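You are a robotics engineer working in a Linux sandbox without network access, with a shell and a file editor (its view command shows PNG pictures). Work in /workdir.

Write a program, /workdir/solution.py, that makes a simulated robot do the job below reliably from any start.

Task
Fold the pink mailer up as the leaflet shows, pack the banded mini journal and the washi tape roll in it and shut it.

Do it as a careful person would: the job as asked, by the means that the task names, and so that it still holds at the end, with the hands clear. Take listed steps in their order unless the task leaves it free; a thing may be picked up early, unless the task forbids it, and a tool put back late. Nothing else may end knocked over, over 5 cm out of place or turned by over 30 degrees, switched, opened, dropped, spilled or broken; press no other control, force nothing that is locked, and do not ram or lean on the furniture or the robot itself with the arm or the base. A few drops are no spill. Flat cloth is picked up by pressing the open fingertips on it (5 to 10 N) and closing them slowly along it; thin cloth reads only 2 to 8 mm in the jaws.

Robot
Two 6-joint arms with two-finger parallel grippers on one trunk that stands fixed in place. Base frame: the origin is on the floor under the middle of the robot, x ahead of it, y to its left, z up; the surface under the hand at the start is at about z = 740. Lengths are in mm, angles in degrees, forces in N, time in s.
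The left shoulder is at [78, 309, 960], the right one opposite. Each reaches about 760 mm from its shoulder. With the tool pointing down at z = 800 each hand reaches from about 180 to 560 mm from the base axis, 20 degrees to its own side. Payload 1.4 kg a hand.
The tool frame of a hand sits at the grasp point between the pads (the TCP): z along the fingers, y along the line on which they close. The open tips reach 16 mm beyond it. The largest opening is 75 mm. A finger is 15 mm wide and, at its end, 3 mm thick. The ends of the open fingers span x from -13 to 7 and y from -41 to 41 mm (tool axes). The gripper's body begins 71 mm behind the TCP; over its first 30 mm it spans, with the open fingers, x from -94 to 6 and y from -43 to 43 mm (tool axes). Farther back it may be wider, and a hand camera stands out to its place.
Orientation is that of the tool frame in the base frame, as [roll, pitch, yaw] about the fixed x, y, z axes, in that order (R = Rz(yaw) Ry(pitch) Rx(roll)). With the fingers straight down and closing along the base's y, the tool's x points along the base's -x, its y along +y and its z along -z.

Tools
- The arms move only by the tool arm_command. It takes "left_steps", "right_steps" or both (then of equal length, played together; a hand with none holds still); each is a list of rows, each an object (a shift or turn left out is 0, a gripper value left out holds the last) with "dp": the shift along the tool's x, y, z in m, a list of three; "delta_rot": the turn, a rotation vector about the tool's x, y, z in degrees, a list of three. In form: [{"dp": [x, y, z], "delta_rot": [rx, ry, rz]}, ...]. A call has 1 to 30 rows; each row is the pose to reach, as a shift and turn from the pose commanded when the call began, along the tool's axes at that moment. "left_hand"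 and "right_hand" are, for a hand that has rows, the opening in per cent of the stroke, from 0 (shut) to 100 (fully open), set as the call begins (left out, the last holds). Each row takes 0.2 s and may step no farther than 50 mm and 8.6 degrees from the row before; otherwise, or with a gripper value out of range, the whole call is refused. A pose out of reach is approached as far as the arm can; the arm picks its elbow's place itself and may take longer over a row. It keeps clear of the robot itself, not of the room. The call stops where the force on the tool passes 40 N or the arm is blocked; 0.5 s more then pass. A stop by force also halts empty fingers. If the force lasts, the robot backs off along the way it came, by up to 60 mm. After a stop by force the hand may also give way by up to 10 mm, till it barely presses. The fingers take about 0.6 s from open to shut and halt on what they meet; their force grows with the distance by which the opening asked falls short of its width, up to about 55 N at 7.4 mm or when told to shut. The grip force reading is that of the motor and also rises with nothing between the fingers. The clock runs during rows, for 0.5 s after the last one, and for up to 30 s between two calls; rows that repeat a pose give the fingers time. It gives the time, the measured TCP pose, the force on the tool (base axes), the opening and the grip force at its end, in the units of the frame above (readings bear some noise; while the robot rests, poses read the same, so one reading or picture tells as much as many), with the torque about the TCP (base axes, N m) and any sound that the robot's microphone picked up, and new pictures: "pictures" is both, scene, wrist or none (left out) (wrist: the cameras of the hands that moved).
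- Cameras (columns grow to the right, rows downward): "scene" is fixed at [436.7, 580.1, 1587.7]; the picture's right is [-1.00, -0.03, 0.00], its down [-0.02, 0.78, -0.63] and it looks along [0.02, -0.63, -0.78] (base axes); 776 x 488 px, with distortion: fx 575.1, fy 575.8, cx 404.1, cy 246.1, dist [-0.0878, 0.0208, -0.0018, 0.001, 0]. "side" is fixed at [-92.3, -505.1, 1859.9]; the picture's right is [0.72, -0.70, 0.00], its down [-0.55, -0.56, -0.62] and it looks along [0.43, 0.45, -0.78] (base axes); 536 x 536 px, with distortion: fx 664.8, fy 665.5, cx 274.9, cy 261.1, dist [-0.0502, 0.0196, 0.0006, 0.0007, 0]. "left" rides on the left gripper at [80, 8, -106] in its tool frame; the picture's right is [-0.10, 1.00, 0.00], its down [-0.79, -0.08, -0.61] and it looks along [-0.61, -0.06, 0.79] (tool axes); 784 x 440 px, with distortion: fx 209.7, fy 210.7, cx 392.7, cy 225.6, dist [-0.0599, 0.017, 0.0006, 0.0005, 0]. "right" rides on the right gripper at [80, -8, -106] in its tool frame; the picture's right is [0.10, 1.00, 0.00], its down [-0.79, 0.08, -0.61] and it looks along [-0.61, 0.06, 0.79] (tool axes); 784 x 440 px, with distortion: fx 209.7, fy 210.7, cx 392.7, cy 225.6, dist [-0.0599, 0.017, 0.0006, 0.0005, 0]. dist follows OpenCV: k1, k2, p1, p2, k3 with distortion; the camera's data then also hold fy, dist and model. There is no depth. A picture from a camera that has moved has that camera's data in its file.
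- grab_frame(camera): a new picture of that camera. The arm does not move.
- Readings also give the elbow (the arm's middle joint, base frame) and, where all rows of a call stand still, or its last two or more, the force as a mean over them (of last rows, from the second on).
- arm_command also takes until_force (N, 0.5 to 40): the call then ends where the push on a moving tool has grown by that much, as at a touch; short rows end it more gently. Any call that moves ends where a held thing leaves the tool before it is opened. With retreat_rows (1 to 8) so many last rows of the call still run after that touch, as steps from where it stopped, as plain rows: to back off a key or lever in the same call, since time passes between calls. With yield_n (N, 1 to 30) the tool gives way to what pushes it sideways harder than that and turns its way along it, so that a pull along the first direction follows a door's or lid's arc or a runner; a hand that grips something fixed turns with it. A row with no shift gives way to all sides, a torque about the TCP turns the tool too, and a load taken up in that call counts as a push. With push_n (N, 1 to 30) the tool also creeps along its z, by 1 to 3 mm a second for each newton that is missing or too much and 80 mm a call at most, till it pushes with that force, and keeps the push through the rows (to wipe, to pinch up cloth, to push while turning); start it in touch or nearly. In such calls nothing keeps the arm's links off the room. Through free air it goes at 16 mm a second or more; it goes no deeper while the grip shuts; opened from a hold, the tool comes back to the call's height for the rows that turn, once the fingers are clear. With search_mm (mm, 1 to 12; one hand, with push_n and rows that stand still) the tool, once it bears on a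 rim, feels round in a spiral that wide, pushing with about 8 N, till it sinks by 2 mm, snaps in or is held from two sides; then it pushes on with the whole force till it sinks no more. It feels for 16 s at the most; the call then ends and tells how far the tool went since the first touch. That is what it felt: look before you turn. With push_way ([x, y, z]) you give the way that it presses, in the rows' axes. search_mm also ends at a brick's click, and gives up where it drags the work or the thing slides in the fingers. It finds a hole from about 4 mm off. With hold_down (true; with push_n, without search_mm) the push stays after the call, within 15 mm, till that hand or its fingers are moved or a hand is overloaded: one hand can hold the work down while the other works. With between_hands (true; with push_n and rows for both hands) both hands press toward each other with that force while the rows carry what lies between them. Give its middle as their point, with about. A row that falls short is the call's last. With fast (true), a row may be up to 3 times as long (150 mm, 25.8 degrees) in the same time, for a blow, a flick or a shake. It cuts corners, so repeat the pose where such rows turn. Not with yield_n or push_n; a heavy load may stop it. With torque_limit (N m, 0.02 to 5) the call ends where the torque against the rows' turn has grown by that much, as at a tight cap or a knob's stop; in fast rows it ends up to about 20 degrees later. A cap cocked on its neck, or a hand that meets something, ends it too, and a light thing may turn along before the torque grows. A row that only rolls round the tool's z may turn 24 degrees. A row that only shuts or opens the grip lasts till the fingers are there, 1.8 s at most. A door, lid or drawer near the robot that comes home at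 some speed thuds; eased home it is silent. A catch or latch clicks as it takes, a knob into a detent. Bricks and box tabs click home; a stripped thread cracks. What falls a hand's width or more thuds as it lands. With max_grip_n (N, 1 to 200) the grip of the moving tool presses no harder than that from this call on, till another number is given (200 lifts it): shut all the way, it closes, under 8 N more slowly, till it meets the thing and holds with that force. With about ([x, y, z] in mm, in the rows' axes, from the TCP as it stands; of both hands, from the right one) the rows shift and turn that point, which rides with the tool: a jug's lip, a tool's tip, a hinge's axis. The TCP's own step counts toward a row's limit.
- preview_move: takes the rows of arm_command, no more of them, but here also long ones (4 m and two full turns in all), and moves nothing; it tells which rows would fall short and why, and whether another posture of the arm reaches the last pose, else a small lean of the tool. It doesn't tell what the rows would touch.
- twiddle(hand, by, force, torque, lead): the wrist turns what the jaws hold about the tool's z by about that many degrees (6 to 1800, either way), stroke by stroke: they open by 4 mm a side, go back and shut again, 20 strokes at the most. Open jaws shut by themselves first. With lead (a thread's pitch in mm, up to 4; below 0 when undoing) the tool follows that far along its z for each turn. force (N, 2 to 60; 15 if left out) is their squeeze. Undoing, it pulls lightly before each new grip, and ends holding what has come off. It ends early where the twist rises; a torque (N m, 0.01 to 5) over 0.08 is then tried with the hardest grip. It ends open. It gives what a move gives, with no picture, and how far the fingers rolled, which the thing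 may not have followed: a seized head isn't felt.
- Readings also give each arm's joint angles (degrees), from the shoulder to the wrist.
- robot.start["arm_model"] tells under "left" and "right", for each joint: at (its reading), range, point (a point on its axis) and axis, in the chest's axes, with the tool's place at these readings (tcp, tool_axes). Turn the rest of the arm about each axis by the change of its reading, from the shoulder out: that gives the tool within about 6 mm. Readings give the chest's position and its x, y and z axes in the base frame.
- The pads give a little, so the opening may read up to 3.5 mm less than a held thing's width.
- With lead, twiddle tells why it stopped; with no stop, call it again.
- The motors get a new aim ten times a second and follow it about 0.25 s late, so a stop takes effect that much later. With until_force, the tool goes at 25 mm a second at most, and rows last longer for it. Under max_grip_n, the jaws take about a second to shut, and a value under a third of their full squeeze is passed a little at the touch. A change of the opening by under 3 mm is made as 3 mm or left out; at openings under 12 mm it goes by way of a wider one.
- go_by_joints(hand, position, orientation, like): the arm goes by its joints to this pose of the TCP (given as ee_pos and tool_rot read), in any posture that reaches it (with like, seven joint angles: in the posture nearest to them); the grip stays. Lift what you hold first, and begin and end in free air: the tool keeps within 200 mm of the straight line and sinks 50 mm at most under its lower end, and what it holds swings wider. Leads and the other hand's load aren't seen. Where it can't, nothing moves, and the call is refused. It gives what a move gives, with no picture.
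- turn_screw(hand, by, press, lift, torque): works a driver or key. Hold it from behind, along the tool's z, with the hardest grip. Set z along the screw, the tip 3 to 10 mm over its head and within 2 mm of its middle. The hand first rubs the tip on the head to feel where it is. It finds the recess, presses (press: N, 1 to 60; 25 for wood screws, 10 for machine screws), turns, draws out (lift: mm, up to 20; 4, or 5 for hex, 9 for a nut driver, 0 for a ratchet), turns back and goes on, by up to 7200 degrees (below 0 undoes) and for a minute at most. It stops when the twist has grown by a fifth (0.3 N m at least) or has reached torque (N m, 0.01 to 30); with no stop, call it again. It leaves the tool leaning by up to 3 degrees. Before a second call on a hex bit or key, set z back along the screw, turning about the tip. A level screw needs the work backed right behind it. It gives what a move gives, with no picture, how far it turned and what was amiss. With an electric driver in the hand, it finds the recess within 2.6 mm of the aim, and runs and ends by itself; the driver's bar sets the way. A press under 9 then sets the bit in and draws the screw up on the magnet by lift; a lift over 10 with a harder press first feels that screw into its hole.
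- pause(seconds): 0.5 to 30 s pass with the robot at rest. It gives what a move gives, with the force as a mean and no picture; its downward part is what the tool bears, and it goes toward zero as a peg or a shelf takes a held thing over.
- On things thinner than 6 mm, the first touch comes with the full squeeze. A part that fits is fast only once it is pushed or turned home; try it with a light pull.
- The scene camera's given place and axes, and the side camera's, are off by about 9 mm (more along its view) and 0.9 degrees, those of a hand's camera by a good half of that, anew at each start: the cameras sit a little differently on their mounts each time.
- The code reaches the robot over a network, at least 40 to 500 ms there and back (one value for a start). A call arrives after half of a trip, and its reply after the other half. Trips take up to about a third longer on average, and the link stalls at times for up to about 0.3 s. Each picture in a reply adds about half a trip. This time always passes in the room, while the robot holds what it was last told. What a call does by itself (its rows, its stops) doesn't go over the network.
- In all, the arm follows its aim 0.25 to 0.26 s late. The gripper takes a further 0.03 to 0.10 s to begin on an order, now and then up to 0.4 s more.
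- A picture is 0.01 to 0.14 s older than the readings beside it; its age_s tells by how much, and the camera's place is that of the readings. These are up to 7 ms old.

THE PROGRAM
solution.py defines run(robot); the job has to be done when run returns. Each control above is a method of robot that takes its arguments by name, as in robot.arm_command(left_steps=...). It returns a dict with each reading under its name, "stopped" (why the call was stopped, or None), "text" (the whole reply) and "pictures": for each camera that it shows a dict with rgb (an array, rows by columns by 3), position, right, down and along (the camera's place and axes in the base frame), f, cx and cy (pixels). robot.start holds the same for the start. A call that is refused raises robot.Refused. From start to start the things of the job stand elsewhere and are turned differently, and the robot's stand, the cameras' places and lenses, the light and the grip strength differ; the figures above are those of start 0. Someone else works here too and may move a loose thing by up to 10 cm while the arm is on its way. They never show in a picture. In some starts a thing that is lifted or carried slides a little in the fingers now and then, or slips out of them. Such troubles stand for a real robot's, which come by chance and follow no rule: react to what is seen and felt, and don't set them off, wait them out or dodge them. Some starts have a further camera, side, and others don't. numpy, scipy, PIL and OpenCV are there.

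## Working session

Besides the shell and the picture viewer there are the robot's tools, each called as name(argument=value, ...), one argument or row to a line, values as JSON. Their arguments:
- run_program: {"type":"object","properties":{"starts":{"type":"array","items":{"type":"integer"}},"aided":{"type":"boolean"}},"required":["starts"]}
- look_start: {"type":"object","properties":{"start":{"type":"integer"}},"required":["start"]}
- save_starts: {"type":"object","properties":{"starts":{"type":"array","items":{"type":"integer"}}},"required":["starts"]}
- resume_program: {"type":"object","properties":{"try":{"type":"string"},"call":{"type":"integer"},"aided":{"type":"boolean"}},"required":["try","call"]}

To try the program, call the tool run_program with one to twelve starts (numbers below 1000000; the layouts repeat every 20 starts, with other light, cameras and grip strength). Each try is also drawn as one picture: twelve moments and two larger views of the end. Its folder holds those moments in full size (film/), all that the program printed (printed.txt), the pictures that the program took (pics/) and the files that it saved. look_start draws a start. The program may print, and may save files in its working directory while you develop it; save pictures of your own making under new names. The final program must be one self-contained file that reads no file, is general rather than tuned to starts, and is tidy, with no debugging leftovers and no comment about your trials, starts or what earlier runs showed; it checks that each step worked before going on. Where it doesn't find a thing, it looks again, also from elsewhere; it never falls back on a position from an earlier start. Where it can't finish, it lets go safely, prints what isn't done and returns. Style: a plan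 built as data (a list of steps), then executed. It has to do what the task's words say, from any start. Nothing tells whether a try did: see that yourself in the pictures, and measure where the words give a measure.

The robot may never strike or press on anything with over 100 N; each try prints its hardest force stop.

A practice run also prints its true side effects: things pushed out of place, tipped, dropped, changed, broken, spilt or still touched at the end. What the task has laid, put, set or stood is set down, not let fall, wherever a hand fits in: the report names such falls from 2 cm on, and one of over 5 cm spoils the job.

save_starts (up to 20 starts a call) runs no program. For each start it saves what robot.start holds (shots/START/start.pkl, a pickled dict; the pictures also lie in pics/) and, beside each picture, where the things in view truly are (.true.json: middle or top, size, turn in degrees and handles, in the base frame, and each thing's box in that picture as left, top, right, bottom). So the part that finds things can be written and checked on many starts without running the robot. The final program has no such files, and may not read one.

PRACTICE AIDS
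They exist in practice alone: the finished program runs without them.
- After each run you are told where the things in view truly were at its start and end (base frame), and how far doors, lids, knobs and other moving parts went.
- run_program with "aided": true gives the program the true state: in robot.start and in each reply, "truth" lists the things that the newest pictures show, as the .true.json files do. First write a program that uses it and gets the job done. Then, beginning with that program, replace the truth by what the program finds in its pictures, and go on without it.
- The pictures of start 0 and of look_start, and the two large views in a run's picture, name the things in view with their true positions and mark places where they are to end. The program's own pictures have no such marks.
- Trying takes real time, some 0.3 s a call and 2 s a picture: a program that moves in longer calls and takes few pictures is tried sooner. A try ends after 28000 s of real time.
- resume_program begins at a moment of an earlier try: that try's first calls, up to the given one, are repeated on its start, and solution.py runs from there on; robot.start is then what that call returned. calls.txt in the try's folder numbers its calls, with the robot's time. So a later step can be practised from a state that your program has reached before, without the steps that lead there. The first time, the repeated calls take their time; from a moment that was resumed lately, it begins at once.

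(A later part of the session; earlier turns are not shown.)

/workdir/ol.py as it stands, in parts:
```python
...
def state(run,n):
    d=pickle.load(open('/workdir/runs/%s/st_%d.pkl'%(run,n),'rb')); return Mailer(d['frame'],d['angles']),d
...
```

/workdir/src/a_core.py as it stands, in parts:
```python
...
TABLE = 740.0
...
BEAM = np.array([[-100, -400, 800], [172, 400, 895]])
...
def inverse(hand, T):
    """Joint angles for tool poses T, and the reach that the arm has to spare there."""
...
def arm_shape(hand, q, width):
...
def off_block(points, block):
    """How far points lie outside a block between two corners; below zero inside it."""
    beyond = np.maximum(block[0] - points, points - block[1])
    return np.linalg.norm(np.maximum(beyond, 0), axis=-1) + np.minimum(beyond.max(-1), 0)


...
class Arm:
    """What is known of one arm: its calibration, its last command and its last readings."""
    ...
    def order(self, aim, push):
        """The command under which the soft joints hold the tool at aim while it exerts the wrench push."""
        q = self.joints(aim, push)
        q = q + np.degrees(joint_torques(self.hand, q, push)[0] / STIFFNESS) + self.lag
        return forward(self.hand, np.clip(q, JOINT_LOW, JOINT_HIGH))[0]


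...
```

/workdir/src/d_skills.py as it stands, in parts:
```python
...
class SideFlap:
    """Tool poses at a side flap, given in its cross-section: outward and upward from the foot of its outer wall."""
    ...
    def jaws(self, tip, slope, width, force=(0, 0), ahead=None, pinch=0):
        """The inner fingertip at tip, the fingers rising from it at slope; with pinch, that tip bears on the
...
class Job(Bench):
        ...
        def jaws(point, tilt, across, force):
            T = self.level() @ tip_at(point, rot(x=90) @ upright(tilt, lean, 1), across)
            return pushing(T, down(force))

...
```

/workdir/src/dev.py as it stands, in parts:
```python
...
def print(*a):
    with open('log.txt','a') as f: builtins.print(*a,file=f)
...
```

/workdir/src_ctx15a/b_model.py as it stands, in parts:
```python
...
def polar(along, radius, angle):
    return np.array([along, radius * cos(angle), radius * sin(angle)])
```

```bash
cd /workdir; cat src/c_vision.py
```

```text
# ---------------------------------------------------------------- seeing the mailer

NAMES = list(PANELS)
FACE = 1.5
GRID = np.array([100, 60])
PINK, BRIGHT, BLUE = range(3)
TONES = np.float32([[0.6, -1, 0.4], [1 / 3, 1 / 3, 1 / 3], [-1, 0, 1]]).T


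def panel_masks():
    masks = np.zeros((len(NAMES), 170, 201), np.uint8)
    for mask, name in zip(masks, NAMES):
        cv2.fillPoly(mask, [np.round((CORNERS[name][:, :2] + GRID) * 16).astype(np.int32)], 1, shift=4)
    return masks > 0


def rim_samples(step=5.0):
    """Points along each panel's outline: panel, place, outward direction, and the crease that lies there or -1."""
    flat, rows = Mailer(np.eye(4)).panels(), []
    for k, name in enumerate(NAMES):
        outline = CORNERS[name][:, :2]
        sense = np.sign(cv2.contourArea(outline.astype(np.float32), True))
        kin = [(other, other) for other in CREASES if PANELS[other][0] == name] + [(PANELS[name][0], name)] * (k > 0)
        for a, b in zip(outline, np.roll(outline, -1, 0)):
            length = np.linalg.norm(b - a)
            out = sense * np.array([b[1] - a[1], a[0] - b[0], 0]) / length
            for share in (np.arange(int(length / step) - 1) + 1) / max(1, int(length / step)):
                point, fold = np.r_[a + (b - a) * share, 0], -1
                for other, owner in kin:
                    beyond = apply(inv(flat[other]) @ flat[name], point + 0.5 * out)[:2]
                    if cv2.pointPolygonTest(CORNERS[other][:, :2].astype(np.float32), tuple(map(float, beyond)), False) > 0:
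                        fold = NAMES.index(owner)
                rows.append((k, point, out, fold))
    return [np.array(column) for column in zip(*rows)]


def lineage():
    """[panel, crease] is True where the panel turns with that crease."""
    table = np.eye(len(NAMES), dtype=bool)
    for k, name in enumerate(NAMES[1:], 1):
        table[k] |= table[NAMES.index(PANELS[name][0])]
    return table[:, 1:]


MASKS, CARRIED = panel_masks(), lineage()
RIM_PANEL, RIM_POINT, RIM_OUT, RIM_FOLD = rim_samples()
SPLITS = np.cumsum([len(CORNERS[name]) for name in NAMES])[:-1]


def unit(v):
    return v / np.linalg.norm(v, axis=-1, keepdims=True)


def given_pose(picture):
    T = shift(*picture['position'])
    T[:3, :3] = Rotation.from_matrix(np.array([picture[axis] for axis in ('right', 'down', 'along')]).T).as_matrix()
    return T


class View:
    """A picture, where it was taken from and how surely (a covariance), and the balls of the robot that hide things.
    Its tones are counted from white, those of the bare table."""

    def __init__(self, picture, pose, doubt, balls, white=None):
        self.picture, self.pose, self.doubt, self.balls = picture, pose, doubt, balls
        logs = cv2.GaussianBlur(np.log(picture['rgb'].astype(np.float32) + 8), (0, 0), 0.7)
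        self.tones, self.size = logs @ TONES, np.array(logs.shape[1::-1])
        self.white = self.table_tones() if white is None else white
        self.tones -= self.white

    def table_tones(self):
        table = np.mgrid[250:500:12, -350:450:12, TABLE:TABLE + 1].reshape(3, -1).T
        table = self.sample(self.project(table[self.shows(table)])[None])[0] if self.shows(table).sum() > 60 else self.tones[::8, ::8].reshape(-1, 3)
        table = table[table[:, BRIGHT] > np.percentile(table[:, BRIGHT], 80) - 0.5]
        return np.median(table[table[:, PINK] < np.percentile(table[:, PINK], 15) + 0.08], 0)

    def project(self, points):
        local = (points - self.pose[:3, 3]) @ self.pose[:3, :3]
        x, y = np.moveaxis(local[..., :2] / np.maximum(local[..., 2:], 1), -1, 0)
        (k1, k2, p1, p2, k3), r, p = self.picture['dist'], np.minimum(x * x + y * y, 7), self.picture
        grow = 1 + r * (k1 + r * (k2 + r * k3))
        return np.stack([p['f'] * (x * grow + 2 * p1 * x * y + p2 * (r + 2 * x * x)) + p['cx'],
                         p['fy'] * (y * grow + p1 * (r + 2 * y * y) + 2 * p2 * x * y) + p['cy']], -1)

    def sample(self, pixels):
        return cv2.remap(self.tones, pixels.astype(np.float32), None, cv2.INTER_LINEAR, borderMode=cv2.BORDER_REPLICATE)

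    def shows(self, points):
        """Which points lie in the picture and are not behind the robot."""
        pixels, rays, middles = self.project(points), points - self.pose[:3, 3], self.balls[:, :3] - self.pose[:3, 3]
        along = unit(rays) @ middles.T
        near = np.sum(middles ** 2, 1) - along ** 2 < self.balls[:, 3] ** 2
        blocked = near & (along > 0) & (along < np.linalg.norm(rays, axis=1)[:, None] + 15)
        return (pixels > 5).all(1) & (pixels < self.size - 6).all(1) & (rays @ self.pose[:3, 2] > 25) & ~blocked.any(1)

    def cast(self, frames, points):
        """How far before each point [panel, point] the line of sight meets a panel; -inf where it doesn't."""
        origin = np.einsum('kji,kj->ki', frames[:, :3, :3], self.pose[:3, 3] - frames[:, :3, 3])[:, None]
        rays = points - self.pose[:3, 3]
        local = rays @ frames[:, :3, :3]
        share = (FACE * np.sign(origin[..., 2]) - origin[..., 2]) / (local[..., 2] + 1e-9)
        cell = np.clip(origin[..., :2] + local[..., :2] * share[..., None] + GRID + 0.5, 0, [200, 169]).astype(int)
        met = MASKS[np.arange(len(frames))[:, None], cell[..., 1], cell[..., 0]] & (share > 0)
        return np.where(met, (1 - share) * np.linalg.norm(rays, axis=1), -np.inf)

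    def edges(self, box):
        """The edges that the mailer should show: rim samples, their places, pixels and normals, and which are its outline."""
        frames = frames_of(box)
        R, origin = frames[RIM_PANEL, :3, :3], frames[RIM_PANEL, :3, 3]
        side = np.sign(np.sum((self.pose[:3, 3] - origin) * R[..., 2], 1))
        bend = np.array([0] + [box.angles[name] for name in CREASES] + [0])[RIM_FOLD] * side
        local = RIM_POINT - RIM_OUT * FACE * np.tan(np.radians(np.clip(bend, 0, 130) / 2))[:, None]
        points = origin + np.einsum('nij,nj->ni', R, local) + R[..., 2] * (FACE * side)[:, None]
        sight = points - self.pose[:3, 3]
        facing = -side * np.sum(unit(sight) * R[..., 2], 1)
        index = np.flatnonzero((facing > 0.15) & ((RIM_FOLD < 0) | (np.abs(bend) > 25)))
        index = index[self.shows(points[index])]
        points, sight, R = points[index], sight[index], R[index]
        out = np.einsum('nij,nj->ni', R, RIM_OUT[index])
        along = np.cross(out, R[..., 2])
        across = unit(np.cross(along, sight))
        across *= np.sign(np.sum(across * out, 1))[:, None] * np.linalg.norm(sight, axis=1)[:, None] / self.picture['f']
        inside, outside = (self.cast(frames, points + across * k) for k in (-2, 3))
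        own = RIM_PANEL[index], np.arange(len(index))
        hidden = inside.max(0) > inside[own] + 0.5
        outside[own] = -np.inf
        behind = outside.argmax(0)
        backed = np.isfinite(outside.max(0))
        level = np.abs(np.sum(frames[behind, :3, 2] * R[..., 2], 1)) > 0.93
        covered = (outside.max(0) > 4) & (RIM_FOLD[index] < 0)
        keep = ~hidden & ~covered & ~(backed & level & (outside.max(0) > -12))
        pixels = self.project(points)
        normals = unit(self.project(points + along) - pixels) @ [[0, 1], [-1, 0]]
        normals *= np.sign(np.sum(normals * (self.project(points + across) - pixels), 1))[:, None]
        return index[keep], points[keep], pixels[keep], normals[keep], ~backed[keep]

    def match(self, pixels, normals, outline, reach):
        """Search across each edge for the picture's own: how far out it lies, and how clear it is."""
        if not len(pixels):
            return np.zeros(0), np.zeros(0)
        steps = np.arange(-reach - 2.5, reach + 2.6, 0.5)
        across = pixels[:, None] + steps[:, None] * normals[:, None]
        aside = (normals @ [[0, 1.5], [-1.5, 0]])[:, None]
        tones = sum(self.sample(across + k * aside) for k in (-1, 0, 1)) / 3
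        fall, offsets = tones[:, 2:-8] - tones[:, 8:-2], steps[5:-5]
        pink = pinkness(tones[:, :-10])
        clear = np.where(outline[:, None], fall[..., PINK] / 0.2, (np.abs(fall[..., BRIGHT]) + fall[..., PINK]) / 0.3) * pink
        rows, best = np.arange(len(pixels)), np.argmax(np.tanh(clear) * (1 - 0.5 * (offsets / reach) ** 2), 1)
        for _ in range(3):
            best = np.clip(best + np.argmax([clear[rows, np.clip(best + k, 0, len(offsets) - 1)] for k in (-1, 0, 1)], 0) - 1, 1, len(offsets) - 2)
        a, b, c = (clear[rows, best + k] for k in (-1, 0, 1))
        peak = offsets[best] + np.clip(0.25 * (a - c) / np.minimum(a - 2 * b + c, -1e-6), -0.5, 0.5)
        return peak, np.clip((b - 0.25) / 0.4, 0, 1)

    @cached_property
    def votes(self):
        """At half size: 1 where the picture is pink, -1 where it isn't, 0 behind the robot."""
        votes = 2 * pinkness(self.tones[::2, ::2]) - 1
        rays = self.balls[:, :3] - self.pose[:3, 3]
        ahead = unit(rays) @ self.pose[:3, 2] > 0.35
        across = unit(np.cross(rays, self.pose[:3, 2] + 1e-6))
        ways = np.array([across * cos(a) + np.cross(unit(rays), across) * sin(a) for a in range(0, 360, 40)])
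        for rim in self.project(self.balls[:, :3] + ways * self.balls[:, 3:]).transpose(1, 0, 2)[ahead]:
            cv2.fillConvexPoly(votes, np.int32(np.clip(rim / 2, -3000, 3000)), 0)
        return votes

    def overlap(self, corners):
        """How much more pink than other colours the panels with these corners cover, in pixels."""
        mask, pixels = np.zeros(self.votes.shape, np.uint8), np.int32(np.clip(self.project(corners), -4000, 4000) * 4)
        for outline in np.split(pixels, SPLITS):
            cv2.fillPoly(mask, [outline], 1, shift=3)
        return 4 * cv2.mean(self.votes, mask)[0] * cv2.countNonZero(mask)

    def support(self, box):
        """How many points of the mailer's outline should be seen, and how many of them are."""
        _, _, pixels, normals, outline = self.edges(box)
        offsets, clear = self.match(pixels[outline], normals[outline], outline[outline], 4)
        return np.array([outline.sum(), np.sum((clear > 0.3) & (np.abs(offsets) < 2))])


def ramp(values, none, full):
    return np.clip((values - none) / (full - none), 0, 1)


def pinkness(tones):
    return ramp(tones[..., PINK], 0.06, 0.18)


def rosy(tones):
    return ramp(tones[..., PINK], 0.02, 0.13) * ramp(tones[..., BLUE], 0.1, -0.05)


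def tinted(tones):
    return ramp(tones[..., PINK], 0.02, 0.1)


def table_top(tones):
    return np.maximum(pinkness(tones), ramp(tones[..., BRIGHT], -0.9, -0.6) * ramp(tones[..., BLUE], -0.45, -0.25))


def sky_blue(tones):
    return ramp(tones[..., BLUE], 0.15, 0.3) * ramp(tones[..., PINK], 0.06, 0.02) * ramp(tones[..., BRIGHT], -1.2, -0.9)


def navy(tones):
    return ramp(tones[..., BRIGHT], -0.35, -0.65) * ramp(np.abs(tones[..., PINK] - 0.11), 0.1, 0.06) * ramp(tones[..., BLUE], -0.1, 0.05)


def evidence(views, likeness, grid, screen=None):
    """How the views vote on a colour at a grid of points. What lies in line with the mailer screen is passed over."""
    votes, points = 0, grid.reshape(-1, 3)
    for view in views:
        shown = view.shows(points)
        if screen is not None:
            shown &= np.isinf(view.cast(frames_of(screen), points).max(0))
        votes = votes + (2 * likeness(view.sample(view.project(grid))) - 1) * shown.reshape(grid.shape[:2])
    return votes


def scan(views, likeness, parts, middle, span, cell, yaws, screen=None):
    """Search the table round middle for a thing. Its parts are (sign, dots): dots that have its colour, or that lack it.
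    Gives how well the views, each adding up to 1, bear out the weakest part at the best place, and that place."""
    dots = np.vstack([part for _, part in parts])
    rim, count = int(np.hypot(*dots[:, :2].T).max() / cell) + 1, int(span / cell)
    steps = np.arange(-count - rim, count + rim + 1) * cell
    grid = np.stack(np.meshgrid(middle[0] + steps, middle[1] + steps, [TABLE], indexing='ij'), -1)[:, :, 0]
    maps = {height: evidence(views, likeness, grid + (0, 0, height), screen) for height in set(dots[:, 2])}

    def agreement(part, yaw):
        cells = np.round(apply(rot(z=yaw), part)[:, :2] / cell).astype(int) + rim
        return sum(maps[height][i:i + 2 * count + 1, k:k + 2 * count + 1] for (i, k), height in zip(cells, part[:, 2])) / len(part)

    found = []
    for yaw in yaws:
        scores = np.array([sign * agreement(part, yaw) for sign, part in parts])
        score = (2 * scores.min(0) + scores.mean(0)) / 3
        i, k = np.unravel_index(score.argmax(), score.shape)
        found.append((score[i, k], (*grid[i + rim, k + rim, :2], yaw)))
    return max(found)


def ring(radius, x=0, y=0):
    return np.array([(x + radius * cos(a), y + radius * sin(a), 0) for a in np.linspace(0, 360, 4 + int(radius), endpoint=False)])


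def line(*corners):
    return np.array([(*p, 0) for a, b in zip(corners, corners[1:]) for p in np.linspace(a, b, 10)])


def oblong(x, y):
    return line((-x, -y), (x, -y), (x, y), (-x, y), (-x, -y))


class Pattern:
    """How a thing's top looks, and how finely it has to be sought."""

    def __init__(self, likeness, parts, yaws, cell):
        self.likeness, self.parts, self.yaws, self.cell = likeness, parts, yaws, cell

    def seek(self, views, height, middle, span, screen=None):
        """How clearly the views show it at this height, and its frame on the table."""
        parts = [(sign, part + (0, 0, height)) for sign, part in self.parts]
        _, place = scan(views, self.likeness, parts, middle, span, self.cell, self.yaws, screen)
        score, place = scan(views, self.likeness, parts, place, 3 * self.cell, 0.4 * self.cell, place[2] + np.arange(-6, 7, 1.5), screen)
        return score, on_table(*place)


def on_leaflet(xs, ys):
    return np.array([(x, y * cos(LEAFLET_SLOPE), y * sin(LEAFLET_SLOPE)) for x in xs for y in ys])


LEAFLET_SLOPE = 59
PATTERNS = {
    'leaflet': Pattern(tinted, [(1, on_leaflet((-172, -135, -98, -38, 0, 38, 87, 183), (36, 62))), (1, on_leaflet((-150, -120, -15, 15, 120, 150), (135,))),
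                                (-1, on_leaflet((-195, -75, -60, 62, 205), (36, 62, 135))), (-1, on_leaflet(range(-180, 181, 30), (4, 94)))], range(0, 360, 4), 8),
    'board': Pattern(navy, [(1, oblong(46, 86)), (1, oblong(41, 80)), (-1, oblong(55, 95))], range(0, 180, 5), 4),
    'tape': Pattern(sky_blue, [(1, ring(18.3)), (-1, ring(9)), (-1, ring(27))], [0], 2),
    'journal': Pattern(rosy, [(1, line((18.3, -33), (18.3, 33))), (1, ring(6, 2, 4.5)), (-1, line((-20, -30), (-20, 30))),
                                  (-1, line((-15, 24), (11, 24), (11, 33))), (-1, line((-15, -18), (11, -18), (11, -33)))], range(0, 360, 8), 2.5)}


def flat_doubt(distance, angle):
    """The doubt of a mailer that lies on the table and whose creases are known."""
    return np.r_[distance, distance, 1e-3, 1e-3, 1e-3, angle, [1e-3] * len(CREASES)]


def find(box, views):
    """The mailer, folded as it is, wherever it stands on the table."""
    dots = Mailer(np.eye(4), box.angles).dots()[::9]
    dots[:, 2] = np.round(dots[:, 2] / 30) * 30
    return box.placed(*scan(views, pinkness, [(1, dots)], (350, 130), 300, 8, range(-180, 180, 5))[1])


def frames_of(box):
    frames = box.panels()
    return np.array([frames[name] for name in NAMES])


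def fit(box, views, doubt, reaches=(16, 8, 4, 3)):
    """Move the mailer, its creases and the cameras onto the edges in the pictures.
    doubt is how far the mailer's six freedoms and its creases may be off. Gives the mailer and the covariance."""
    count = len(doubt)
    prior = inv(block_diag(np.diag(np.square(doubt)), *[view.doubt for view in views]))
    x, given, starts = np.zeros(len(prior)), box, [view.pose for view in views]
    for reach in reaches:
        seen = []
        for view in views:
            index, points, pixels, normals, outline = view.edges(box)
            offsets, clear = view.match(pixels, normals, outline, reach)
            frames = frames_of(box)[RIM_PANEL[index]]
            local = np.einsum('nji,nj->ni', frames[:, :3, :3], points - frames[:, :3, 3])
            seen.append((RIM_PANEL[index], local, pixels + offsets[:, None] * normals, normals, clear * np.where(outline, 1, 0.35)))
        for scale in np.array([0.6, 0.35, 0.2]) * reach + 0.3:
            frames, A, b = frames_of(box), prior.copy(), -prior @ x
            for k, (view, (panel, local, found, normals, weight)) in enumerate(zip(views, seen)):
                points = np.einsum('nij,nj->ni', frames[panel, :3, :3], local) + frames[panel, :3, 3]
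                pixels = view.project(points)
                miss = np.sum((found - pixels) * normals, 1)
                pull = np.sum((view.project(points + 0.1 * np.eye(3)[:, None]) - pixels) * normals, 2).T * 10
                J = np.zeros((len(miss), len(x)))
                J[:, :6] = np.c_[pull, np.radians(np.cross(points - box.frame[:3, 3], pull))]
                levers = np.cross(points[:, None] - frames[1:, :3, 3], pull[:, None])
                J[:, 6:count] = np.radians(np.sum(levers * frames[1:, :3, 0], 2)) * CARRIED[panel]
                J[:, count + 6 * k:][:, :6] = -np.c_[pull, np.radians(np.cross(points - view.pose[:3, 3], pull))]
                weight = weight / (1 + (miss / scale) ** 2) ** 2 / max(2.0, reach / 2) ** 2
                A += J.T @ (J * weight[:, None])
                b += J.T @ (weight * miss)
            x = x + np.linalg.solve(A, b)
            box = Mailer(nudged(given.frame, x[:6]), {name: given.angles[name] + d for name, d in zip(CREASES, x[6:])})
            for view, start, step in zip(views, starts, x[count:].reshape(-1, 6)):
                view.pose = nudged(start, step)
    return box, inv(A)


def support(box, views):
    """The share of the mailer's outline that the views bear out."""
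    expected, seen = sum(view.support(box) for view in views)
    return seen / max(expected, 30)


def coverage(box, views):
    """A function that tells how well variants of the mailer cover the pink in the views, in square mm."""
    sizes = [np.linalg.norm(box.dots() - view.pose[:3, 3], axis=1).min() / view.picture['f'] for view in views]

    def covered(variant):
        corners = variant.corners()
        return sum(view.overlap(corners) * size ** 2 for view, size in zip(views, sizes))
    return covered


def climb(box, views, variants):
    """Go from variant to variant of the mailer for as long as it then covers the pink markedly better."""
    covered = coverage(box, views)
    for _ in range(20):
        other = max(variants(box), key=covered)
        if covered(other) < covered(box) + MARKED:
            break
        box = other
    return box


MARKED = 500
FLAP_STATES = [(0, 0, 0), (0, 50, 10), (25, 45, 10), (50, 50, 10), (60, 60, 40), (75, 70, 70), (90, 93, 86)]


def refolded(box):
    for name, change in product(CREASES, (-80, -40, -15, 15, 40, 80)):
        if (-75 if 'wing' in name else -20) < box.angles[name] + change < 125:
            yield box.folded({name: box.angles[name] + change})
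    for side, angles in product(HANDS, FLAP_STATES):
        yield box.folded(dict(zip((side + ' outer', side + ' top', side + ' inner'), angles)))


def displaced(box):
    for step, size in product(np.diag([1, 1, 0.5]), (-40, -12, 12, 40)):
        yield box.placed(*place_of(box.frame) + size * step)


def locked(box):
    """The creases that rolled side walls keep from moving."""
    sides = [side for side in HANDS if box.angles[side + ' top'] + box.angles[side + ' inner'] > 170 and box.angles[side + ' outer'] > 85]
    return [name for name in CREASES if name.split()[0] in sides and 'wing' not in name]


def follow(box, before, views, grip=None):
    """The mailer in the views, where it is expected as box and was last seen as before; grip is the pose of a hand that has it."""
    starts = [view.pose for view in views]

    def fitted(guess, *others):
        for view, start in zip(views, starts):
            view.pose = start
        creases = np.array([min(14, 5 + max(abs(guess.angles[name] - other.angles[name]) for other in others) / 3) for name in CREASES])
        creases[np.isin(CREASES, locked(guess))] = 0.1
        return fit(guess, views, np.r_[(8, 8, 2, 0.7, 0.7, 3) if grip is None else (8, 8, 8, 5, 5, 5), creases])[0]

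    def slipped(box):
        for angle in (-15, -5, 5, 15):
            yield Mailer(grip @ rot(y=angle) @ inv(grip) @ box.frame, box.angles)

    box = climb(box.placed(*place_of(box.frame)), views, displaced) if grip is None else climb(box, views, slipped)
    found = fitted(box, before)
    if grip is None and support(found, views) < 0.5:
        found = max(found, fitted(climb(find(box, views), views, displaced), before), key=coverage(box, views))
    other = climb(found, views, refolded)
    return found if other is found else fitted(other, before, found)
```

```bash
cd /workdir; awk '/MARK.*rfe/{f=1} f' runs/120_start31/log.txt | head -90 | cut -c1-200
```

```text
MARK 222 rfe t=425 [378 202 -88   0   0   0] front=77 back=71 lfe=-7 lbe=-9 lt=46 li=10 rfe=82 rbe=86 rw=-3 rt=6 ri=-4
  227 look 2 lbe rt=0(5) ri=0(-4) 
  233 scoop | err [ 4.3 -0.5 -9.4] F [ 5.8  3.1 -0.9] w 45.1
  234 scoop | err [ 3.9 -0.6 -4.4] F [ 9.9 -4.6  2.8] w 45.1
  239 look 4 lbe rt=6(10) ri=8(1) 
  245 scoop | err [-3.  -0.1 -0.3] F [ 0.6  1.5 -0.4] w 44.6
  246 scoop | err [-2.2 -2.2  1.5] F [ 1.6 -0.1  0.7] w 44.6
  250 bitten | err [-10.6   6.2   4.7] F [-3.  -0.1 -0. ] w 2.2
252 STOP stopped in row 9 (right hand): the arm was blocked; the commanded pose
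scoop2: the right arm was stopped at the side flap
MARK 253 TROUBLE scoop2 t=474 [378 200 -88   0   0   0] front=77 back=71 lfe=-7 lbe=-9 lt=45 li=11 rfe=81 rbe=86 rw=-3 rt=94 ri=6
  266 look 5 ri li=7(11) rt~32(39) 
  272 look 3 lw li=7(12) 
MARK 272 regrouped t=499 [374 195 -88   0   0  -1] front=77 back=70 lfe=-5 lbe=-8 lt=46 li=12 rfe=81 rbe=86 rt=39 ri=7
  278 look 5 ri li=7(11) rt~32(39) 
  281 pinned | err [ 0.9 -1.   0.9] F [-0.6  1.4 14.3] w 0.0
  286 look 3 lbe li=7(11) 
  291 in | err [-5.8  9.5 14.4] F [ 1.2 -0.8  0.8] w 29.2
  292 bitten | err [-1.2 11.4 10. ] F [ 1.6 -0.1  0.5] w 2.4
  293 lifted | err [-10.6  12.6  24.7] F [ 5.5 -3.8 -9.2] w 2.4
  299 look 3 lbe li=7(12) rt=31(37) 
MARK 299 scoop2 t=536 [373 192 -88   0   0   0] front=75 back=70 lfe=-6 lbe=-8 lt=45 li=12 rfe=82 rbe=86 rw=-3 ro=27 rt=37 ri=4
  308 stood | err [-11.2  11.7  22. ] F [ 2.4 -0.1  2.5] w 0.0
  313 look 2 rfe  
MARK 313 stand t=566 [373 193 -88   0   0   0] front=75 back=71 lfe=-6 lbe=-8 lo=2 lt=44 li=12 rfe=82 rbe=87 rw=-2 ro=36 rt=41 ri=8
  319 look 1 li li=7(12) 
  330 look 3 li lt=48(43) li=7(12) 
  337 front | err [-1.  -5.1  4.3] F [ 1.5 -1.  -0.8] w 0.0
  345 up | err [12.6  3.3  5.7] F [ 2.9  0.9 -3. ] w 57.0
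  349 over | err [ 6.5  3.8 17.8] F [14.9 -4.8  8.2] w 32.1
  351 w22 | err [ 3.7  5.8 23.3] F [6.4 0.2 4.9] w 34.6
roll: the right wall did not close on its ears
MARK 354 TROUBLE roll t=650 [378 200 -88   0   0   0] front=85 back=89 lid=9 flap=3 lfe=-7 lbe=-7 lw=-3 lt=43 li=12 rfe=90 rbe=90 ro=90 rt=76 ri=103
  358 look 33 ri rfe=79(89) rt=34(50) ri=-2(10) 
363 STOP stopped in row 3 (right hand): the held thing left the tool; the comma
  370 look 72 flap front=71(76) lid=5(-4) flap=1(-17) rfe=78(87) rw=35(87) ro=63(56) rt=14(52) ri=4(-2) off [  5  -1  24  -5 -16  -1] 
  376 look 115 li front=71(124) back=79(69) lid=4(-3) li=7(97) rfe=75(87) rw=35(89) ro=46(51) rt=8(50) ri=3(11) off [-7 13  5 -4 -4 26] 
MARK 376 regrouped t=683 [351 189 145   0   0 -14] front=124 back=69 lid=-3 flap=-17 lfe=-5 lbe=-7 lt=49 li=97 rfe=87 rbe=85 rw=89 ro=51 rt=50 ri=11
roll: the left hand cannot reach its place
MARK 377 TROUBLE roll t=688 [351 189 145   0   0 -14] front=124 back=69 lid=-3 flap=-17 lfe=-5 lbe=-7 lt=49 li=97 rfe=87 rbe=85 rw=89 ro=51 rt=50 ri=11
  387 look 165 lid front=71(123) back=79(24) lid=4(-1) lfe=-6(75) lo~96(90) lt=47(93) li=7(86) rfe=75(87) rbe=86(68) rw=35(77) ro=46(53) rt=8(45) ri=3(7) off [ 8 14  2 -4  2 25] 
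  393 look 156 lid front=71(123) back=79(23) lfe=-6(75) lw=1(118) li=7(86) rfe=75(87) rbe=86(66) rw=35(77) ro=46(54) rt=8(47) ri=3(43) off [ 6 15  3 -5  0 25] 
MARK 393 regrouped t=706 [ 348  198 -174    0    0   -2] front=123 back=23 lid=4 flap=-12 lfe=75 lbe=-7 lw=118 lo=90 lt=93 li=86 rfe=87 rbe=66 rw=77 ro=54 rt=47 ri=43
rbe: the left hand cannot reach its place
MARK 394 TROUBLE rbe t=711 [ 348  198 -174    0    0   -2] front=123 back=23 lid=4 flap=-12 lfe=75 lbe=-7 lw=118 lo=90 lt=93 li=86 rfe=87 rbe=66 rw=77 ro=54 rt=47 ri=43
  404 look 167 lid front=71(123) back=79(20) lfe=-6(75) lo~96(90) lt=47(93) li=7(86) rfe=75(87) rbe=86(65) rw=35(78) ro=46(59) ri=3(41) off [ 7 15  2 -4  2 25] 
  410 look 158 lid front=71(125) back=79(17) flap=1(63) lfe=-6(75) li=7(86) rfe=75(87) rbe=86(65) rw=35(79) ro=46(61) ri=3(75) off [ 5 16  0 -8 -4 24] 
MARK 410 regrouped t=728 [ 348  203 -173    0    0   -4] front=125 back=17 lid=5 flap=63 lfe=75 lbe=-7 lw=118 lo=90 lt=93 li=86 rfe=87 rbe=65 rw=79 ro=61 rt=7 ri=75
back: the left hand cannot reach its place
MARK 411 TROUBLE back t=734 [ 348  203 -173    0    0   -4] front=125 back=17 lid=5 flap=63 lfe=75 lbe=-7 lw=118 lo=90 lt=93 li=86 rfe=87 rbe=65 rw=79 ro=61 rt=7 ri=75
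  421 look 190 lid front=71(122) back=79(13) lid=4(-0) lfe=-6(75) lo~96(90) lt=47(93) li=7(86) rfe=75(87) rbe=86(69) rw=35(77) ro=46(61) rt=8(4) ri=3(72) off [ 7 14  2 -4  2 25] 
  427 look 180 lid front=71(125) back=79(16) lid=4(-0) lfe=-6(75) lw=1(121) li=7(86) rfe=75(43) rbe=86(69) rw=35(79) ro=46(58) ri=3(77) off [ 6 15  3 -5  0 25] 
MARK 427 regrouped t=750 [ 354  197 -176    0    0   -2] front=125 back=16 flap=75 lfe=75 lbe=-7 lw=121 lo=105 lt=93 li=86 rfe=43 rbe=69 rw=79 ro=58 rt=8 ri=77
back: the left hand cannot reach its place
MARK 428 TROUBLE back t=755 [ 354  197 -176    0    0   -2] front=125 back=16 flap=75 lfe=75 lbe=-7 lw=121 lo=105 lt=93 li=86 rfe=43 rbe=69 rw=79 ro=58 rt=8 ri=77
  438 look 186 lid front=71(126) back=79(16) lid=4(-1) lfe=-6(75) lo~111(105) lt=47(93) li=7(86) rfe=75(42) rbe=86(69) rw=35(80) ro=46(57) ri=3(78) off [ 7 13  2 -4  2 26] 
  444 look 184 lid front=71(129) back=79(16) lid=4(-3) lfe=-6(75) lw=1(121) li=7(86) rfe=75(40) rbe=86(71) rw=35(82) ro=46(57) ri=3(79) off [ 4 15  2 -5  0 26] 
MARK 444 regrouped t=772 [356 198 178   0   0  -2] front=129 back=16 lid=-3 flap=73 lfe=75 lbe=-7 lw=121 lo=105 lt=93 li=86 rfe=40 rbe=71 rw=82 ro=57 rt=9 ri=79
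back: the left hand cannot reach its place
MARK 445 TROUBLE back t=777 [356 198 178   0   0  -2] front=129 back=16 lid=-3 flap=73 lfe=75 lbe=-7 lw=121 lo=105 lt=93 li=86 rfe=40 rbe=71 rw=82 ro=57 rt=9 ri=79
  455 look 190 lid front=71(131) back=79(15) lid=4(-3) lfe=-6(75) lo~111(105) lt=47(93) li=7(86) rfe=75(39) rbe=86(69) rw=35(81) ro=46(55) ri=3(79) off [ 7 13  2 -4  3 26] 
  461 look 182 lid front=71(132) back=79(17) lid=4(-3) lfe=-6(75) lw=1(120) li=7(86) rfe=75(38) rbe=86(68) rw=35(82) ro=46(56) ri=3(80) off [ 4 16  2 -5  0 25] 
MARK 461 regrouped t=793 [357 200 180   0   0  -1] front=132 back=17 lid=-3 flap=74 lfe=75 lbe=-7 lw=120 lo=105 lt=93 li=86 rfe=38 rbe=68 rw=82 ro=56 rt=10 ri=80
back: the left hand cannot reach its place
MARK 462 TROUBLE back t=798 [357 200 180   0   0  -1] front=132 back=17 lid=-3 flap=74 lfe=75 lbe=-7 lw=120 lo=105 lt=93 li=86 rfe=38 rbe=68 rw=82 ro=56 rt=10 ri=80
  472 look 205 lid front=71(135) back=79(11) lid=4(-7) lfe=-6(75) lo~111(105) lt=47(93) li=7(86) rfe=75(37) rbe=86(68) rw=35(82) ro=46(52) rt=8(-9) ri=3(78) off [ 6 14  1 -4  3 26] 
  478 look 191 lid front=71(137) back=79(10) lfe=-6(75) lw=1(121) li=7(86) rfe=75(36) rbe=86(72) rw=35(82) ro=46(51) rt=8(-8) ri=3(79) off [ 4 14  2 -5  0 26] 
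MARK 478 regrouped t=815 [359 188 178   0   0  -2] front=137 back=10 flap=77 lfe=75 lbe=-7 lw=121 lo=105 lt=93 li=86 rfe=36 rbe=72 rw=82 ro=51 rt=-8 ri=79
```

```bash
cd /workdir; awk '/MARK.*rfe/{f=1} f' runs/120_start28/log.txt | head -70 | cut -c1-200; cat ol.py | head -60; cat x1.py
```

```text
MARK 200 front t=348 [381 208 -88   2   0   1] front=84 back=68 lfe=-4 lbe=-8 lt=51 li=6 rfe=-2 rbe=-6 rw=-2
  206 look 5 li lt=47(52) li=13(7) 
  211 look 2 lfe lt=47(52) li=13(9) 
  216 pinned | err [-0.3  1.6  0.5] F [-3.1 -0.5 15.1] w 0.0
  221 look 3 rw lt=47(52) li=13(9) 
  231 poked | err [1.8 0.1 1.3] F [ 1.9 -0.8  1.2] w 0.0
  237 look 2 lfe lt=47(51) 
MARK 237 rbe t=406 [380 206 -88   0   0   0] front=76 back=70 lfe=-6 lbe=-9 lt=51 li=10 rfe=-2 rbe=84
  242 look 3 lfe lt=47(51) off [ 1  2 -1  0  0  0] 
  251 poked | err [ 2.  -2.6 -3.1] F [ 4.7 -4.1  1.4] w 0.0
  257 look 2 lfe  
MARK 257 rfe t=445 [380 207 -88   0   0   1] front=76 back=71 lfe=-6 lbe=-8 lt=50 li=11 rfe=83 rbe=84
  262 look 3 lfe  
  266 scoop | err [ 4.  -1.9 -9.4] F [ 7.3  0.5 -0.1] w 45.0
  267 scoop | err [ 7.  -1.7 -7.8] F [5.4 1.  1.3] w 45.0
  272 look 1 lfe  
  277 scoop | err [ 7.6  2.4 -8.7] F [ 3.5  1.4 -0.6] w 44.8
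  278 scoop | err [ 15.    2.3 -10.5] F [ 6.7  1.5 -1.1] w 44.8
  283 look 2 lfe off [ 1  2 -1  0  0  0] 
  287 scoop | err [ 2.6 -0.1 -6.6] F [ 7.9  0.5 -1.4] w 45.0
  288 scoop | err [ 6.6  0.2 -6.9] F [ 5.8 -0.3  1. ] w 44.8
  293 look 2 lfe  
  298 scoop | err [ 8.1  0.6 -9.1] F [ 0.2  2.7 -1.7] w 44.5
  299 scoop | err [ 15.4   0.4 -11.6] F [7.1 1.3 1.4] w 44.8
  304 look 2 lt off [1 2 0 0 0 0] 
  310 scoop | err [ 3.  -1.3 -6.8] F [ 7.   0.2 -1.7] w 45.0
  311 scoop | err [ 5.5 -1.2 -5.2] F [ 3.2  3.5 -0.5] w 45.0
  316 look 3 front off [ 1 -1 -2  0  0  0] 
  322 scoop | err [  8.5   0.3 -10.7] F [ 4.9  1.2 -1.1] w 44.8
  323 scoop | err [ 15.7   0.8 -11. ] F [ 6.8 -0.1 -1.7] w 44.8
  328 look 2 lfe  
scoop2: the right flap did not lift
MARK 328 TROUBLE scoop2 t=532 [379 207 -88   0   0   0] front=77 back=71 lfe=-6 lbe=-8 lt=46 li=16 rfe=82 rbe=84
  338 look 2 lo  
  344 look 2 rw  
MARK 344 regrouped t=550 [380 207 -88   0   0   0] front=77 back=70 lfe=-6 lbe=-8 lt=46 li=16 rfe=82 rbe=85
  350 look 2 rw  
  353 pinned | err [0.4 1.9 0.8] F [-3.1 -0.2 18.4] w 0.0
  358 look 2 lfe  
  363 scoop | err [ 3.  -2.7 -7.8] F [ 4.8  3.9 -1.9] w 45.0
  364 scoop | err [ 4.6 -2.2 -5.4] F [ 4.4  2.9 -0.3] w 44.8
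  369 look 2 lfe  
  375 scoop | err [-2.   0.4  0.4] F [1.5 1.4 0.4] w 44.5
  376 scoop | err [ 1.8 -0.8  0.3] F [ 3.8 -0.4  2.7] w 44.5
  380 bitten | err [-10.4   4.4   5.2] F [-1.6  1.   0.6] w 2.2
  383 top | err [ 3.7 -1.2 -7.9] F [12.4 -0.7  2. ] w 2.2
  385 lifted | err [-11.    0.9  -3.1] F [ 8.4 -6.9 -3.8] w 2.0
  391 look 2 lfe  
MARK 391 scoop2 t=620 [379 204 -88   0   0   1] front=76 back=70 lfe=-6 lbe=-9 lt=45 li=17 rfe=81 rbe=83 ro=28 rt=38 ri=7
  400 stood | err [-9.2  4.  14.5] F [0.4 0.2 3. ] w 0.0
  405 look 7 ro ro=36(42) rt=51(43) 
MARK 405 stand t=648 [380 204 -88   0   0   0] front=75 back=71 lfe=-5 lbe=-9 lt=44 li=17 rfe=81 rbe=83 ro=42 rt=43 ri=12
  411 look 2 lt li=13(17) rt=51(46) ri=10(16) 
  421 look 4 li li=13(18) rt=51(47) ri=10(17) 
  428 front | err [-0.5 -3.2  0.3] F [ 1.9 -2.3  0.3] w 0.0
  435 up | err [-9.5  4.2 19.2] F [ 5.4 -2.6  4.3] w 57.0
  439 over | err [-8.7 -0.9 34.9] F [ 5.  -7.9 23. ] w 27.2
  441 w22 | err [-15.4  -0.7  37.6] F [ 1.5 -6.3 18.5] w 23.0
  444 shut | err [-9.4  1.3 36.7] F [ 1.4 -3.5 12.8] w 11.8
  445 slid | err [-9.7  0.8 41.9] F [ 2.9 -4.7 25.3] w 11.5
roll: the right wall did not close on its ears
MARK 450 TROUBLE roll t=737 [378 209 -88   0   0   0] front=85 back=89 lid=9 flap=2 lfe=-5 lbe=-7 lt=44 li=18 rfe=90 rbe=90 ro=90 rt=76 ri=103
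  454 look 18 ri rt=93(76) ri=68(103) 
  465 look 5 rbe rfe=82(88) rbe=84(90) ri=44(39) 
  471 look 4 rbe li=13(18) rbe=84(89) rt=59(64) 
MARK 471 regrouped t=758 [372 216 -92   0   0   0] front=84 back=84 lid=5 lfe=-4 lbe=-8 lt=43 li=18 rfe=86 rbe=89 ro=50 rt=64 ri=41
  480 look 3 ro li=13(19) rt=59(64) 
  487 front | err [ 0.1 -6.8  0.8] F [ 2.1 -2.8 -0.4] w 0.0
  492 up | err [ 3.1  1.4 -0.8] F [ 2.9 -0.8 -0.1] w 56.8
  496 over | err [-1.6 -0.5  4. ] F [ 2.2 -0.7  2.1] w 26.2
import pickle,time,itertools
for _f in ('a_core','b_model','c_vision','c2_eyes','c3_push','d1_bench','d_skills'): exec(open('/workdir/src/%s.py'%_f).read())
np.set_printoptions(precision=1, suppress=True, linewidth=200)
def state(run,n):
    d=pickle.load(open('/workdir/runs/%s/st_%d.pkl'%(run,n),'rb')); return Mailer(d['frame'],d['angles']),d
NM=list(PANELS); DT=[]
for n in NM:
    m=np.ones((420,400),np.uint8); cv2.fillPoly(m,[np.round(CORNERS[n][:,:2]+200).astype(np.int32)],0); DT.append(cv2.distanceTransform(m,cv2.DIST_L2,5))
DT=np.array(DT)
def dist(F,P):
    L=np.einsum('kji,knj->kni',F[:,:3,:3],P[None]-F[:,None,:3,3]); c=np.clip(np.round(L[...,:2]+200),0,399).astype(int)
    return np.hypot(DT[np.arange(len(F))[:,None],c[...,1],c[...,0]],L[...,2]).min(0)-1.5
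def fine(width):
    b=[]
    for z in np.arange(14,-34,-3.):
        back=np.interp(-z,[-14,-7,0,11,22,33],[-2,-11,-20,-35,-50,-98]); r=np.interp(-z,[-14,-7,0,11,22,33],[3,4,5,8,12,15])/2
        for x in np.linspace(back+r,7-r,2+int((7-back)/5)): b+=[(x,s*(width/2+r),z-r+2,r) for s in (-1,1)]
    return np.array(b)
def room(hand,T,F,width=0,other=None,skip=0):
    q=inverse(hand,T)[0]; b=arm_shape(hand,q,width); f=fine(width); f[:,:3]=apply(T,f[:,:3]); c=np.vstack([b,f]); c=c[np.linalg.norm(c[:,:3]-apply(T,TIP),axis=1)>skip]
    r=[(dist(F,c[:,:3])-c[:,3]).min(),(c[:,2]-c[:,3]-TABLE).min(),leeway(hand,[T])]
    if other is not None: r.append((np.linalg.norm(b[:,None,:3]-other[:,:3],axis=2)-other[:,3]-b[:,3:]).min())
    return np.array(r)
def frames(b): P=b.panels(); return np.array([P[n] for n in NM])
def search(hand,cases,other=None,width=0,H=range(-30,181,15),L=range(0,81,10),S=range(-180,180,20),top=4,wts=(1,1,0.7,0.3),skip=0):
    trees=[frames(b) for b,_ in cases]; out=[]
    for h,l,s in itertools.product(H,L,S):
        Ts=[tip_at(p,rot(z=place_of(b.frame)[2])@leaning(hand,h,l,s)) for b,p in cases]
        if leeway(hand,Ts)<2: continue
        r=np.min([room(hand,T,t,width,other,skip) for T,t in zip(Ts,trees)],0); out.append(((r*wts[:len(r)]).min(),(h,l,s),r))
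    out.sort(key=lambda x:-x[0])
    for o in out[:top]: print('  %.1f'%o[0],o[1],o[2])
def margins(hand,T,F,width=0,other=None,skip=14,push=None):
    q,sp=inverse(hand,T); b=arm_shape(hand,q,width); f=fine(width); f[:,:3]=apply(T,f[:,:3]); c=np.vstack([b,f]); c=c[np.linalg.norm(c[:,:3]-apply(T,TIP),axis=1)>skip]
    far=np.linalg.norm(c[:,:3]-apply(T,TIP),axis=1); need=np.clip((far-10)/60,0.15,1)
    r=[((dist(F,c[:,:3])-c[:,3])/need).min(),((c[:,2]-c[:,3]-TABLE)/need).min(),min((q-JOINT_LOW).min(),(JOINT_HIGH-q).min())*1.2,sp/2,(off_block(b[:,:3],BEAM)-b[:,3]).min()*0.7]
    r.append(99 if other is None else (np.linalg.norm(b[:,None,:3]-other[:,:3],axis=2)-other[:,3]-b[:,3:]).min()*0.4)
    return np.array(r)
def optimise(f,starts,step,n=250,cap=14,seed=0):
    rng=np.random.default_rng(seed); out=[]
    def sc(x): r=f(x); return -np.log(np.exp(-np.minimum(r,cap+10)/3).sum())*3,r
    for x in starts:
        x=np.array(x,float); v,r=sc(x)
        for k in range(n):
            y=x+rng.normal(size=len(x))*step*(rng.random(len(x))<0.45)*(1-0.75*k/n); w,q=sc(y)
            if w>v: x,v,r=y,w,q
        out.append((v,x,r))
    for v,x,r in sorted(out,key=lambda o:-o[0]): print('  %.1f'%v,x.round().astype(int),r.reshape(-1,6).min(0) if r.size%6==0 else r)
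def arm_at(h,T,w=0): return arm_shape(h,inverse(h,T)[0],w)
from vlib import *
ims=[]
for a in sys.argv[1:]:
    run,n,cams=a.split(':'); d=load(*[x for x in looks(run) if n in x[0][-9:]][0]); V=d['views']()
    b=d['true']; b,_=fit(b,V,np.r_[3,3,2,1,1,1,[3]*16],(8,4,3))
    for v in [V[int(c)] for c in cams]:
        k=1 if v.picture['f']>300 else .6
        im,uv=draw(v,b,2); vt=cv2.resize(np.uint8(v.votes*127+128),(im.shape[1],im.shape[0]))[...,None].repeat(3,2); ims+=[cv2.resize(crop(x,uv),None,fx=q,fy=q,interpolation=cv2.INTER_AREA) for x,q in ((im,k*.8),(vt,k*.4))]
sheet(ims,'v/m.png')
```

```bash
cd /workdir; grep -a "^252 \|^252:" runs/120_start31/calls.txt | cut -c1-600; sed -n 250,254p runs/120_start31/calls.txt | cut -c1-400; ls runs/120_start31 | grep -v "look_\|st_"; ls runs/120_start31/film; for r in 120_start22 120_start25 120_start30 120_start31 120_start28 120_start24 120_start21 120_start29; do echo $r; grep -a "lifted\|stood\| up |\| over |" runs/$r/log.txt | head -4 | cut -c1-90; done
```

```text
252 474.0 s arm_command
250 468.1 s arm_command
251 470.8 s arm_command
252 474.0 s arm_command
253 475.7 s arm_command
254 476.9 s arm_command
calls.txt
film
film.png
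log.txt
pics
printed.txt
solution.py
00_0s.png
01_77s.png
02_134s.png
03_236s.png
04_383s.png
05_474s.png
06_517s.png
07_627s.png
08_722s.png
09_766s.png
10_794s.png
11_818s.png
120_start22
  355 lifted | err [-15.    1.9  -2.3] F [ 9.4 -7.  -6.2] w 2.1
  367 stood | err [-0.9  2.1  0.1] F [ 0.8  1.3 -0.9] w 0.0
  401 up | err [-0.1  1.4  5.4] F [ 5.8 -3.3  2.8] w 57.5
  405 over | err [-0.5  1.1  3.7] F [ 5.2 -3.5  2.2] w 27.2
120_start25
  271 lifted | err [-11.9  -3.8  -3.4] F [ 3.4 -1.7 -3.8] w 2.1
  284 stood | err [ 0.1 -0.  -0.8] F [2.6 0.2 0.6] w 0.0
  318 up | err [-1.   0.4  4.4] F [ 4.1 -1.6 -0.2] w 57.6
  324 over | err [-0.2  0.6  3.7] F [-1.6  2.5  2.2] w 25.8
120_start30
  336 lifted | err [-12.5   0.9  -4.8] F [ 9.1 -6.2 -4.2] w 2.2
  348 stood | err [-8.2  4.3 11.2] F [ 1.2 -0.2  2. ] w 0.0
  385 up | err [-1.1  2.5  7. ] F [ 1.5 -1.3  1.5] w 57.4
  389 over | err [-0.5  0.6  2.4] F [ 5.9 -2.5  2.9] w 26.9
120_start31
  293 lifted | err [-10.6  12.6  24.7] F [ 5.5 -3.8 -9.2] w 2.4
  308 stood | err [-11.2  11.7  22. ] F [ 2.4 -0.1  2.5] w 0.0
  345 up | err [12.6  3.3  5.7] F [ 2.9  0.9 -3. ] w 57.0
  349 over | err [ 6.5  3.8 17.8] F [14.9 -4.8  8.2] w 32.1
120_start28
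  385 lifted | err [-11.    0.9  -3.1] F [ 8.4 -6.9 -3.8] w 2.0
  400 stood | err [-9.2  4.  14.5] F [0.4 0.2 3. ] w 0.0
  435 up | err [-9.5  4.2 19.2] F [ 5.4 -2.6  4.3] w 57.0
  439 over | err [-8.7 -0.9 34.9] F [ 5.  -7.9 23. ] w 27.2
120_start24
  274 lifted | err [-12.1   1.5  -5. ] F [ 6.7 -4.6 -4.9] w 2.1
  286 stood | err [ 0.4 -0.3 -0.4] F [ 2.2 -0.7 -0.2] w 0.0
  323 up | err [-2.4  2.1  6.6] F [ 2.  -1.9  0.7] w 57.5
  327 over | err [-1.   0.2  7.6] F [ 2.3 -1.   3.2] w 27.1
120_start21
  440 lifted | err [-9.9 -0.7 -0.7] F [ 6.9 -3.8 -2.9] w 2.2
  452 stood | err [-1.   1.1  0.4] F [ 2.4  0.1 -0.7] w 0.0
  481 up | err [-0.5  0.5  1.2] F [ 2.8 -2.1 -0.9] w 57.5
  485 over | err [-0.3 -0.5  6.1] F [ 2.7 -1.8  4.4] w 27.0
120_start29
  305 lifted | err [-11.8  -1.2  -3.4] F [ 8.3 -5.9 -4.1] w 2.1
  318 stood | err [ 1.  -0.2 -0.7] F [ 2.2  0.  -0.1] w 0.0
  353 up | err [0.5 0.2 6.9] F [ 3.9 -1.7  0.8] w 57.5
  357 over | err [-0.2 -0.2  5.2] F [ 3.2 -0.8  2.3] w 27.2
```

```bash
cd /workdir; cat > z1.py <<'E'
from ol import *
for run,n in (('120_start28',391),('120_start28',405),('120_start31',299),('120_start31',272),('120_start22',None),('120_start30',None)):
    if n is None:
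        import re
        n=int([l for l in open('runs/%s/log.txt'%run) if l.startswith('MARK') and ' scoop2 ' in l and 'TROUBLE' not in l][0].split()[1])
    box,d=state(run,n); a=Arm.__new__(Arm); a.__dict__.update(d['right']); L=Arm.__new__(Arm); L.__dict__.update(d['left'])
    print(run,n,'lag',a.lag,'zero',a.zero,'foot',a.errors[:6], 'left q',L.q)
    hand='right'
    def finger(angle, force=0, aside=0):
        tip = (polar(0, 47, angle) + polar(0, 5, angle - 90))[1:] + (aside, 0)
        return SideFlap(box, hand).jaws(tip, np.interp(angle, [20, 90], [28, 55]), 0, polar(0, force, angle + 90)[1:], 12)
    for ang in (25,60,89):
        T=a.order(*finger(ang,3)); q,sp=inverse(hand,T)
        b=arm_shape(hand,q,0); o=arm_shape('left',L.q,0)
        print('  ',ang,q,'spare %.0f'%sp,'beam %.0f'%(off_block(b[:,:3],BEAM)-b[:,3]).min(),'other %.0f'%(np.linalg.norm(b[:,None,:3]-o[:,:3],axis=2)-o[:,3]-b[:,3:]).min(),'table %.0f'%(b[30:,2]-b[30:,3]-TABLE).min())
E
python3 z1.py
```

```text
120_start28 391 lag [-0.2 -0.   0.  -0.4  0.4 -0.2] zero [ 0.5  0.9 -0.8 -2.8  3.   2.6] foot [-5.8  2.2  2.1  0.2 -1.   0.2] left q [  4.4  19.6 147.7 -12.7  66.9 -30.9]
   25 [ 31.5  50.1 118.9 -44.4  48.   56.2] spare 202 beam 82 other 131 table 38
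   60 [ 40.5  38.  121.4 -32.8  71.2  55.4] spare 211 beam 59 other 99 table 72
   89 [ 47.9  35.9 113.9 -17.5  86.6  54.3] spare 185 beam 46 other 78 table 80
120_start28 405 lag [ 0.2 -0.9  0.   0.3  0.7 -0. ] zero [ 0.5  0.9 -0.8 -2.8  3.   2.6] foot [-5.8  2.2  2.1  0.2 -1.   0.2] left q [  4.4  19.6 147.7 -12.7  66.9 -31. ]
   25 [ 31.6  49.3 118.3 -42.9  47.8  56.1] spare 200 beam 83 other 126 table 42
   60 [ 40.6  37.3 121.  -31.7  71.   55.3] spare 210 beam 59 other 96 table 77
   89 [ 48.   35.2 113.6 -16.5  86.4  54.2] spare 184 beam 46 other 74 table 85
120_start31 299 lag [-1.1 -3.4 -1.6  5.   1.6 -3.9] zero [-0.1  0.2  0.4 -1.1  0.1  4.5] foot [-2.2 -4.8 -1.5 -0.1 -1.5 -0. ] left q [  7.   18.6 149.2 -14.9  69.2 -29.1]
   25 [ 31.5  46.  118.8 -41.7  51.8  50.6] spare 202 beam 93 other 117 table 57
   60 [ 40.7  33.6 121.2 -29.8  75.   49.9] spare 211 beam 67 other 89 table 94
   89 [ 48.2  31.4 113.7 -14.2  90.5  49. ] spare 184 beam 52 other 68 table 106
120_start31 272 lag [ 0.2  0.7 -3.   4.1  2.3 -0.7] zero [-0.1  0.2  0.4 -1.1  0.1  4.5] foot [-2.2 -4.8 -1.5 -0.1 -1.5 -0. ] left q [-18.8  23.9  94.3  67.7  81.5 -16.9]
   25 [ 33.   50.4 116.1 -41.5  52.4  53.6] spare 192 beam 88 other 323 table 37
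   60 [ 42.1  38.2 118.5 -29.7  75.5  52.9] spare 201 beam 63 other 292 table 73
   89 [ 49.6  36.1 111.  -14.3  90.9  51.9] spare 175 beam 48 other 270 table 84
120_start22 361 lag [ 0.2  0.4 -0.5  0.3  0.3  0.1] zero [-0.1 -0.  -0.1 -3.  -1.7 -0.5] foot [-4.7 -1.5  1.8 -0.4 -0.8 -0. ] left q [  5.3  18.8 148.7 -14.2  67.4 -33.8]
   25 [ 34.   50.4 119.7 -46.2  54.2  61.6] spare 205 beam 74 other 120 table 34
   60 [ 43.1  38.2 121.5 -32.9  77.3  60.5] spare 212 beam 52 other 88 table 69
   89 [ 50.3  36.3 113.3 -16.5  92.4  59.4] spare 183 beam 39 other 69 table 78
120_start30 342 lag [-0.2  0.3  0.1 -0.4  0.3 -0.2] zero [-0.2  0.5 -0.3  0.  -1.4 -1.4] foot [-3.2  2.4  0.4 -0.2 -1.  -0.1] left q [  4.3  18.1 149.3 -16.7  65.  -35. ]
   25 [ 33.1  49.3 121.8 -50.5  53.6  61.8] spare 213 beam 75 other 123 table 42
   60 [ 42.3  36.9 123.7 -37.2  76.7  60.9] spare 220 beam 54 other 89 table 80
   89 [ 49.7  34.8 115.7 -20.8  92.   59.9] spare 191 beam 42 other 68 table 88
```

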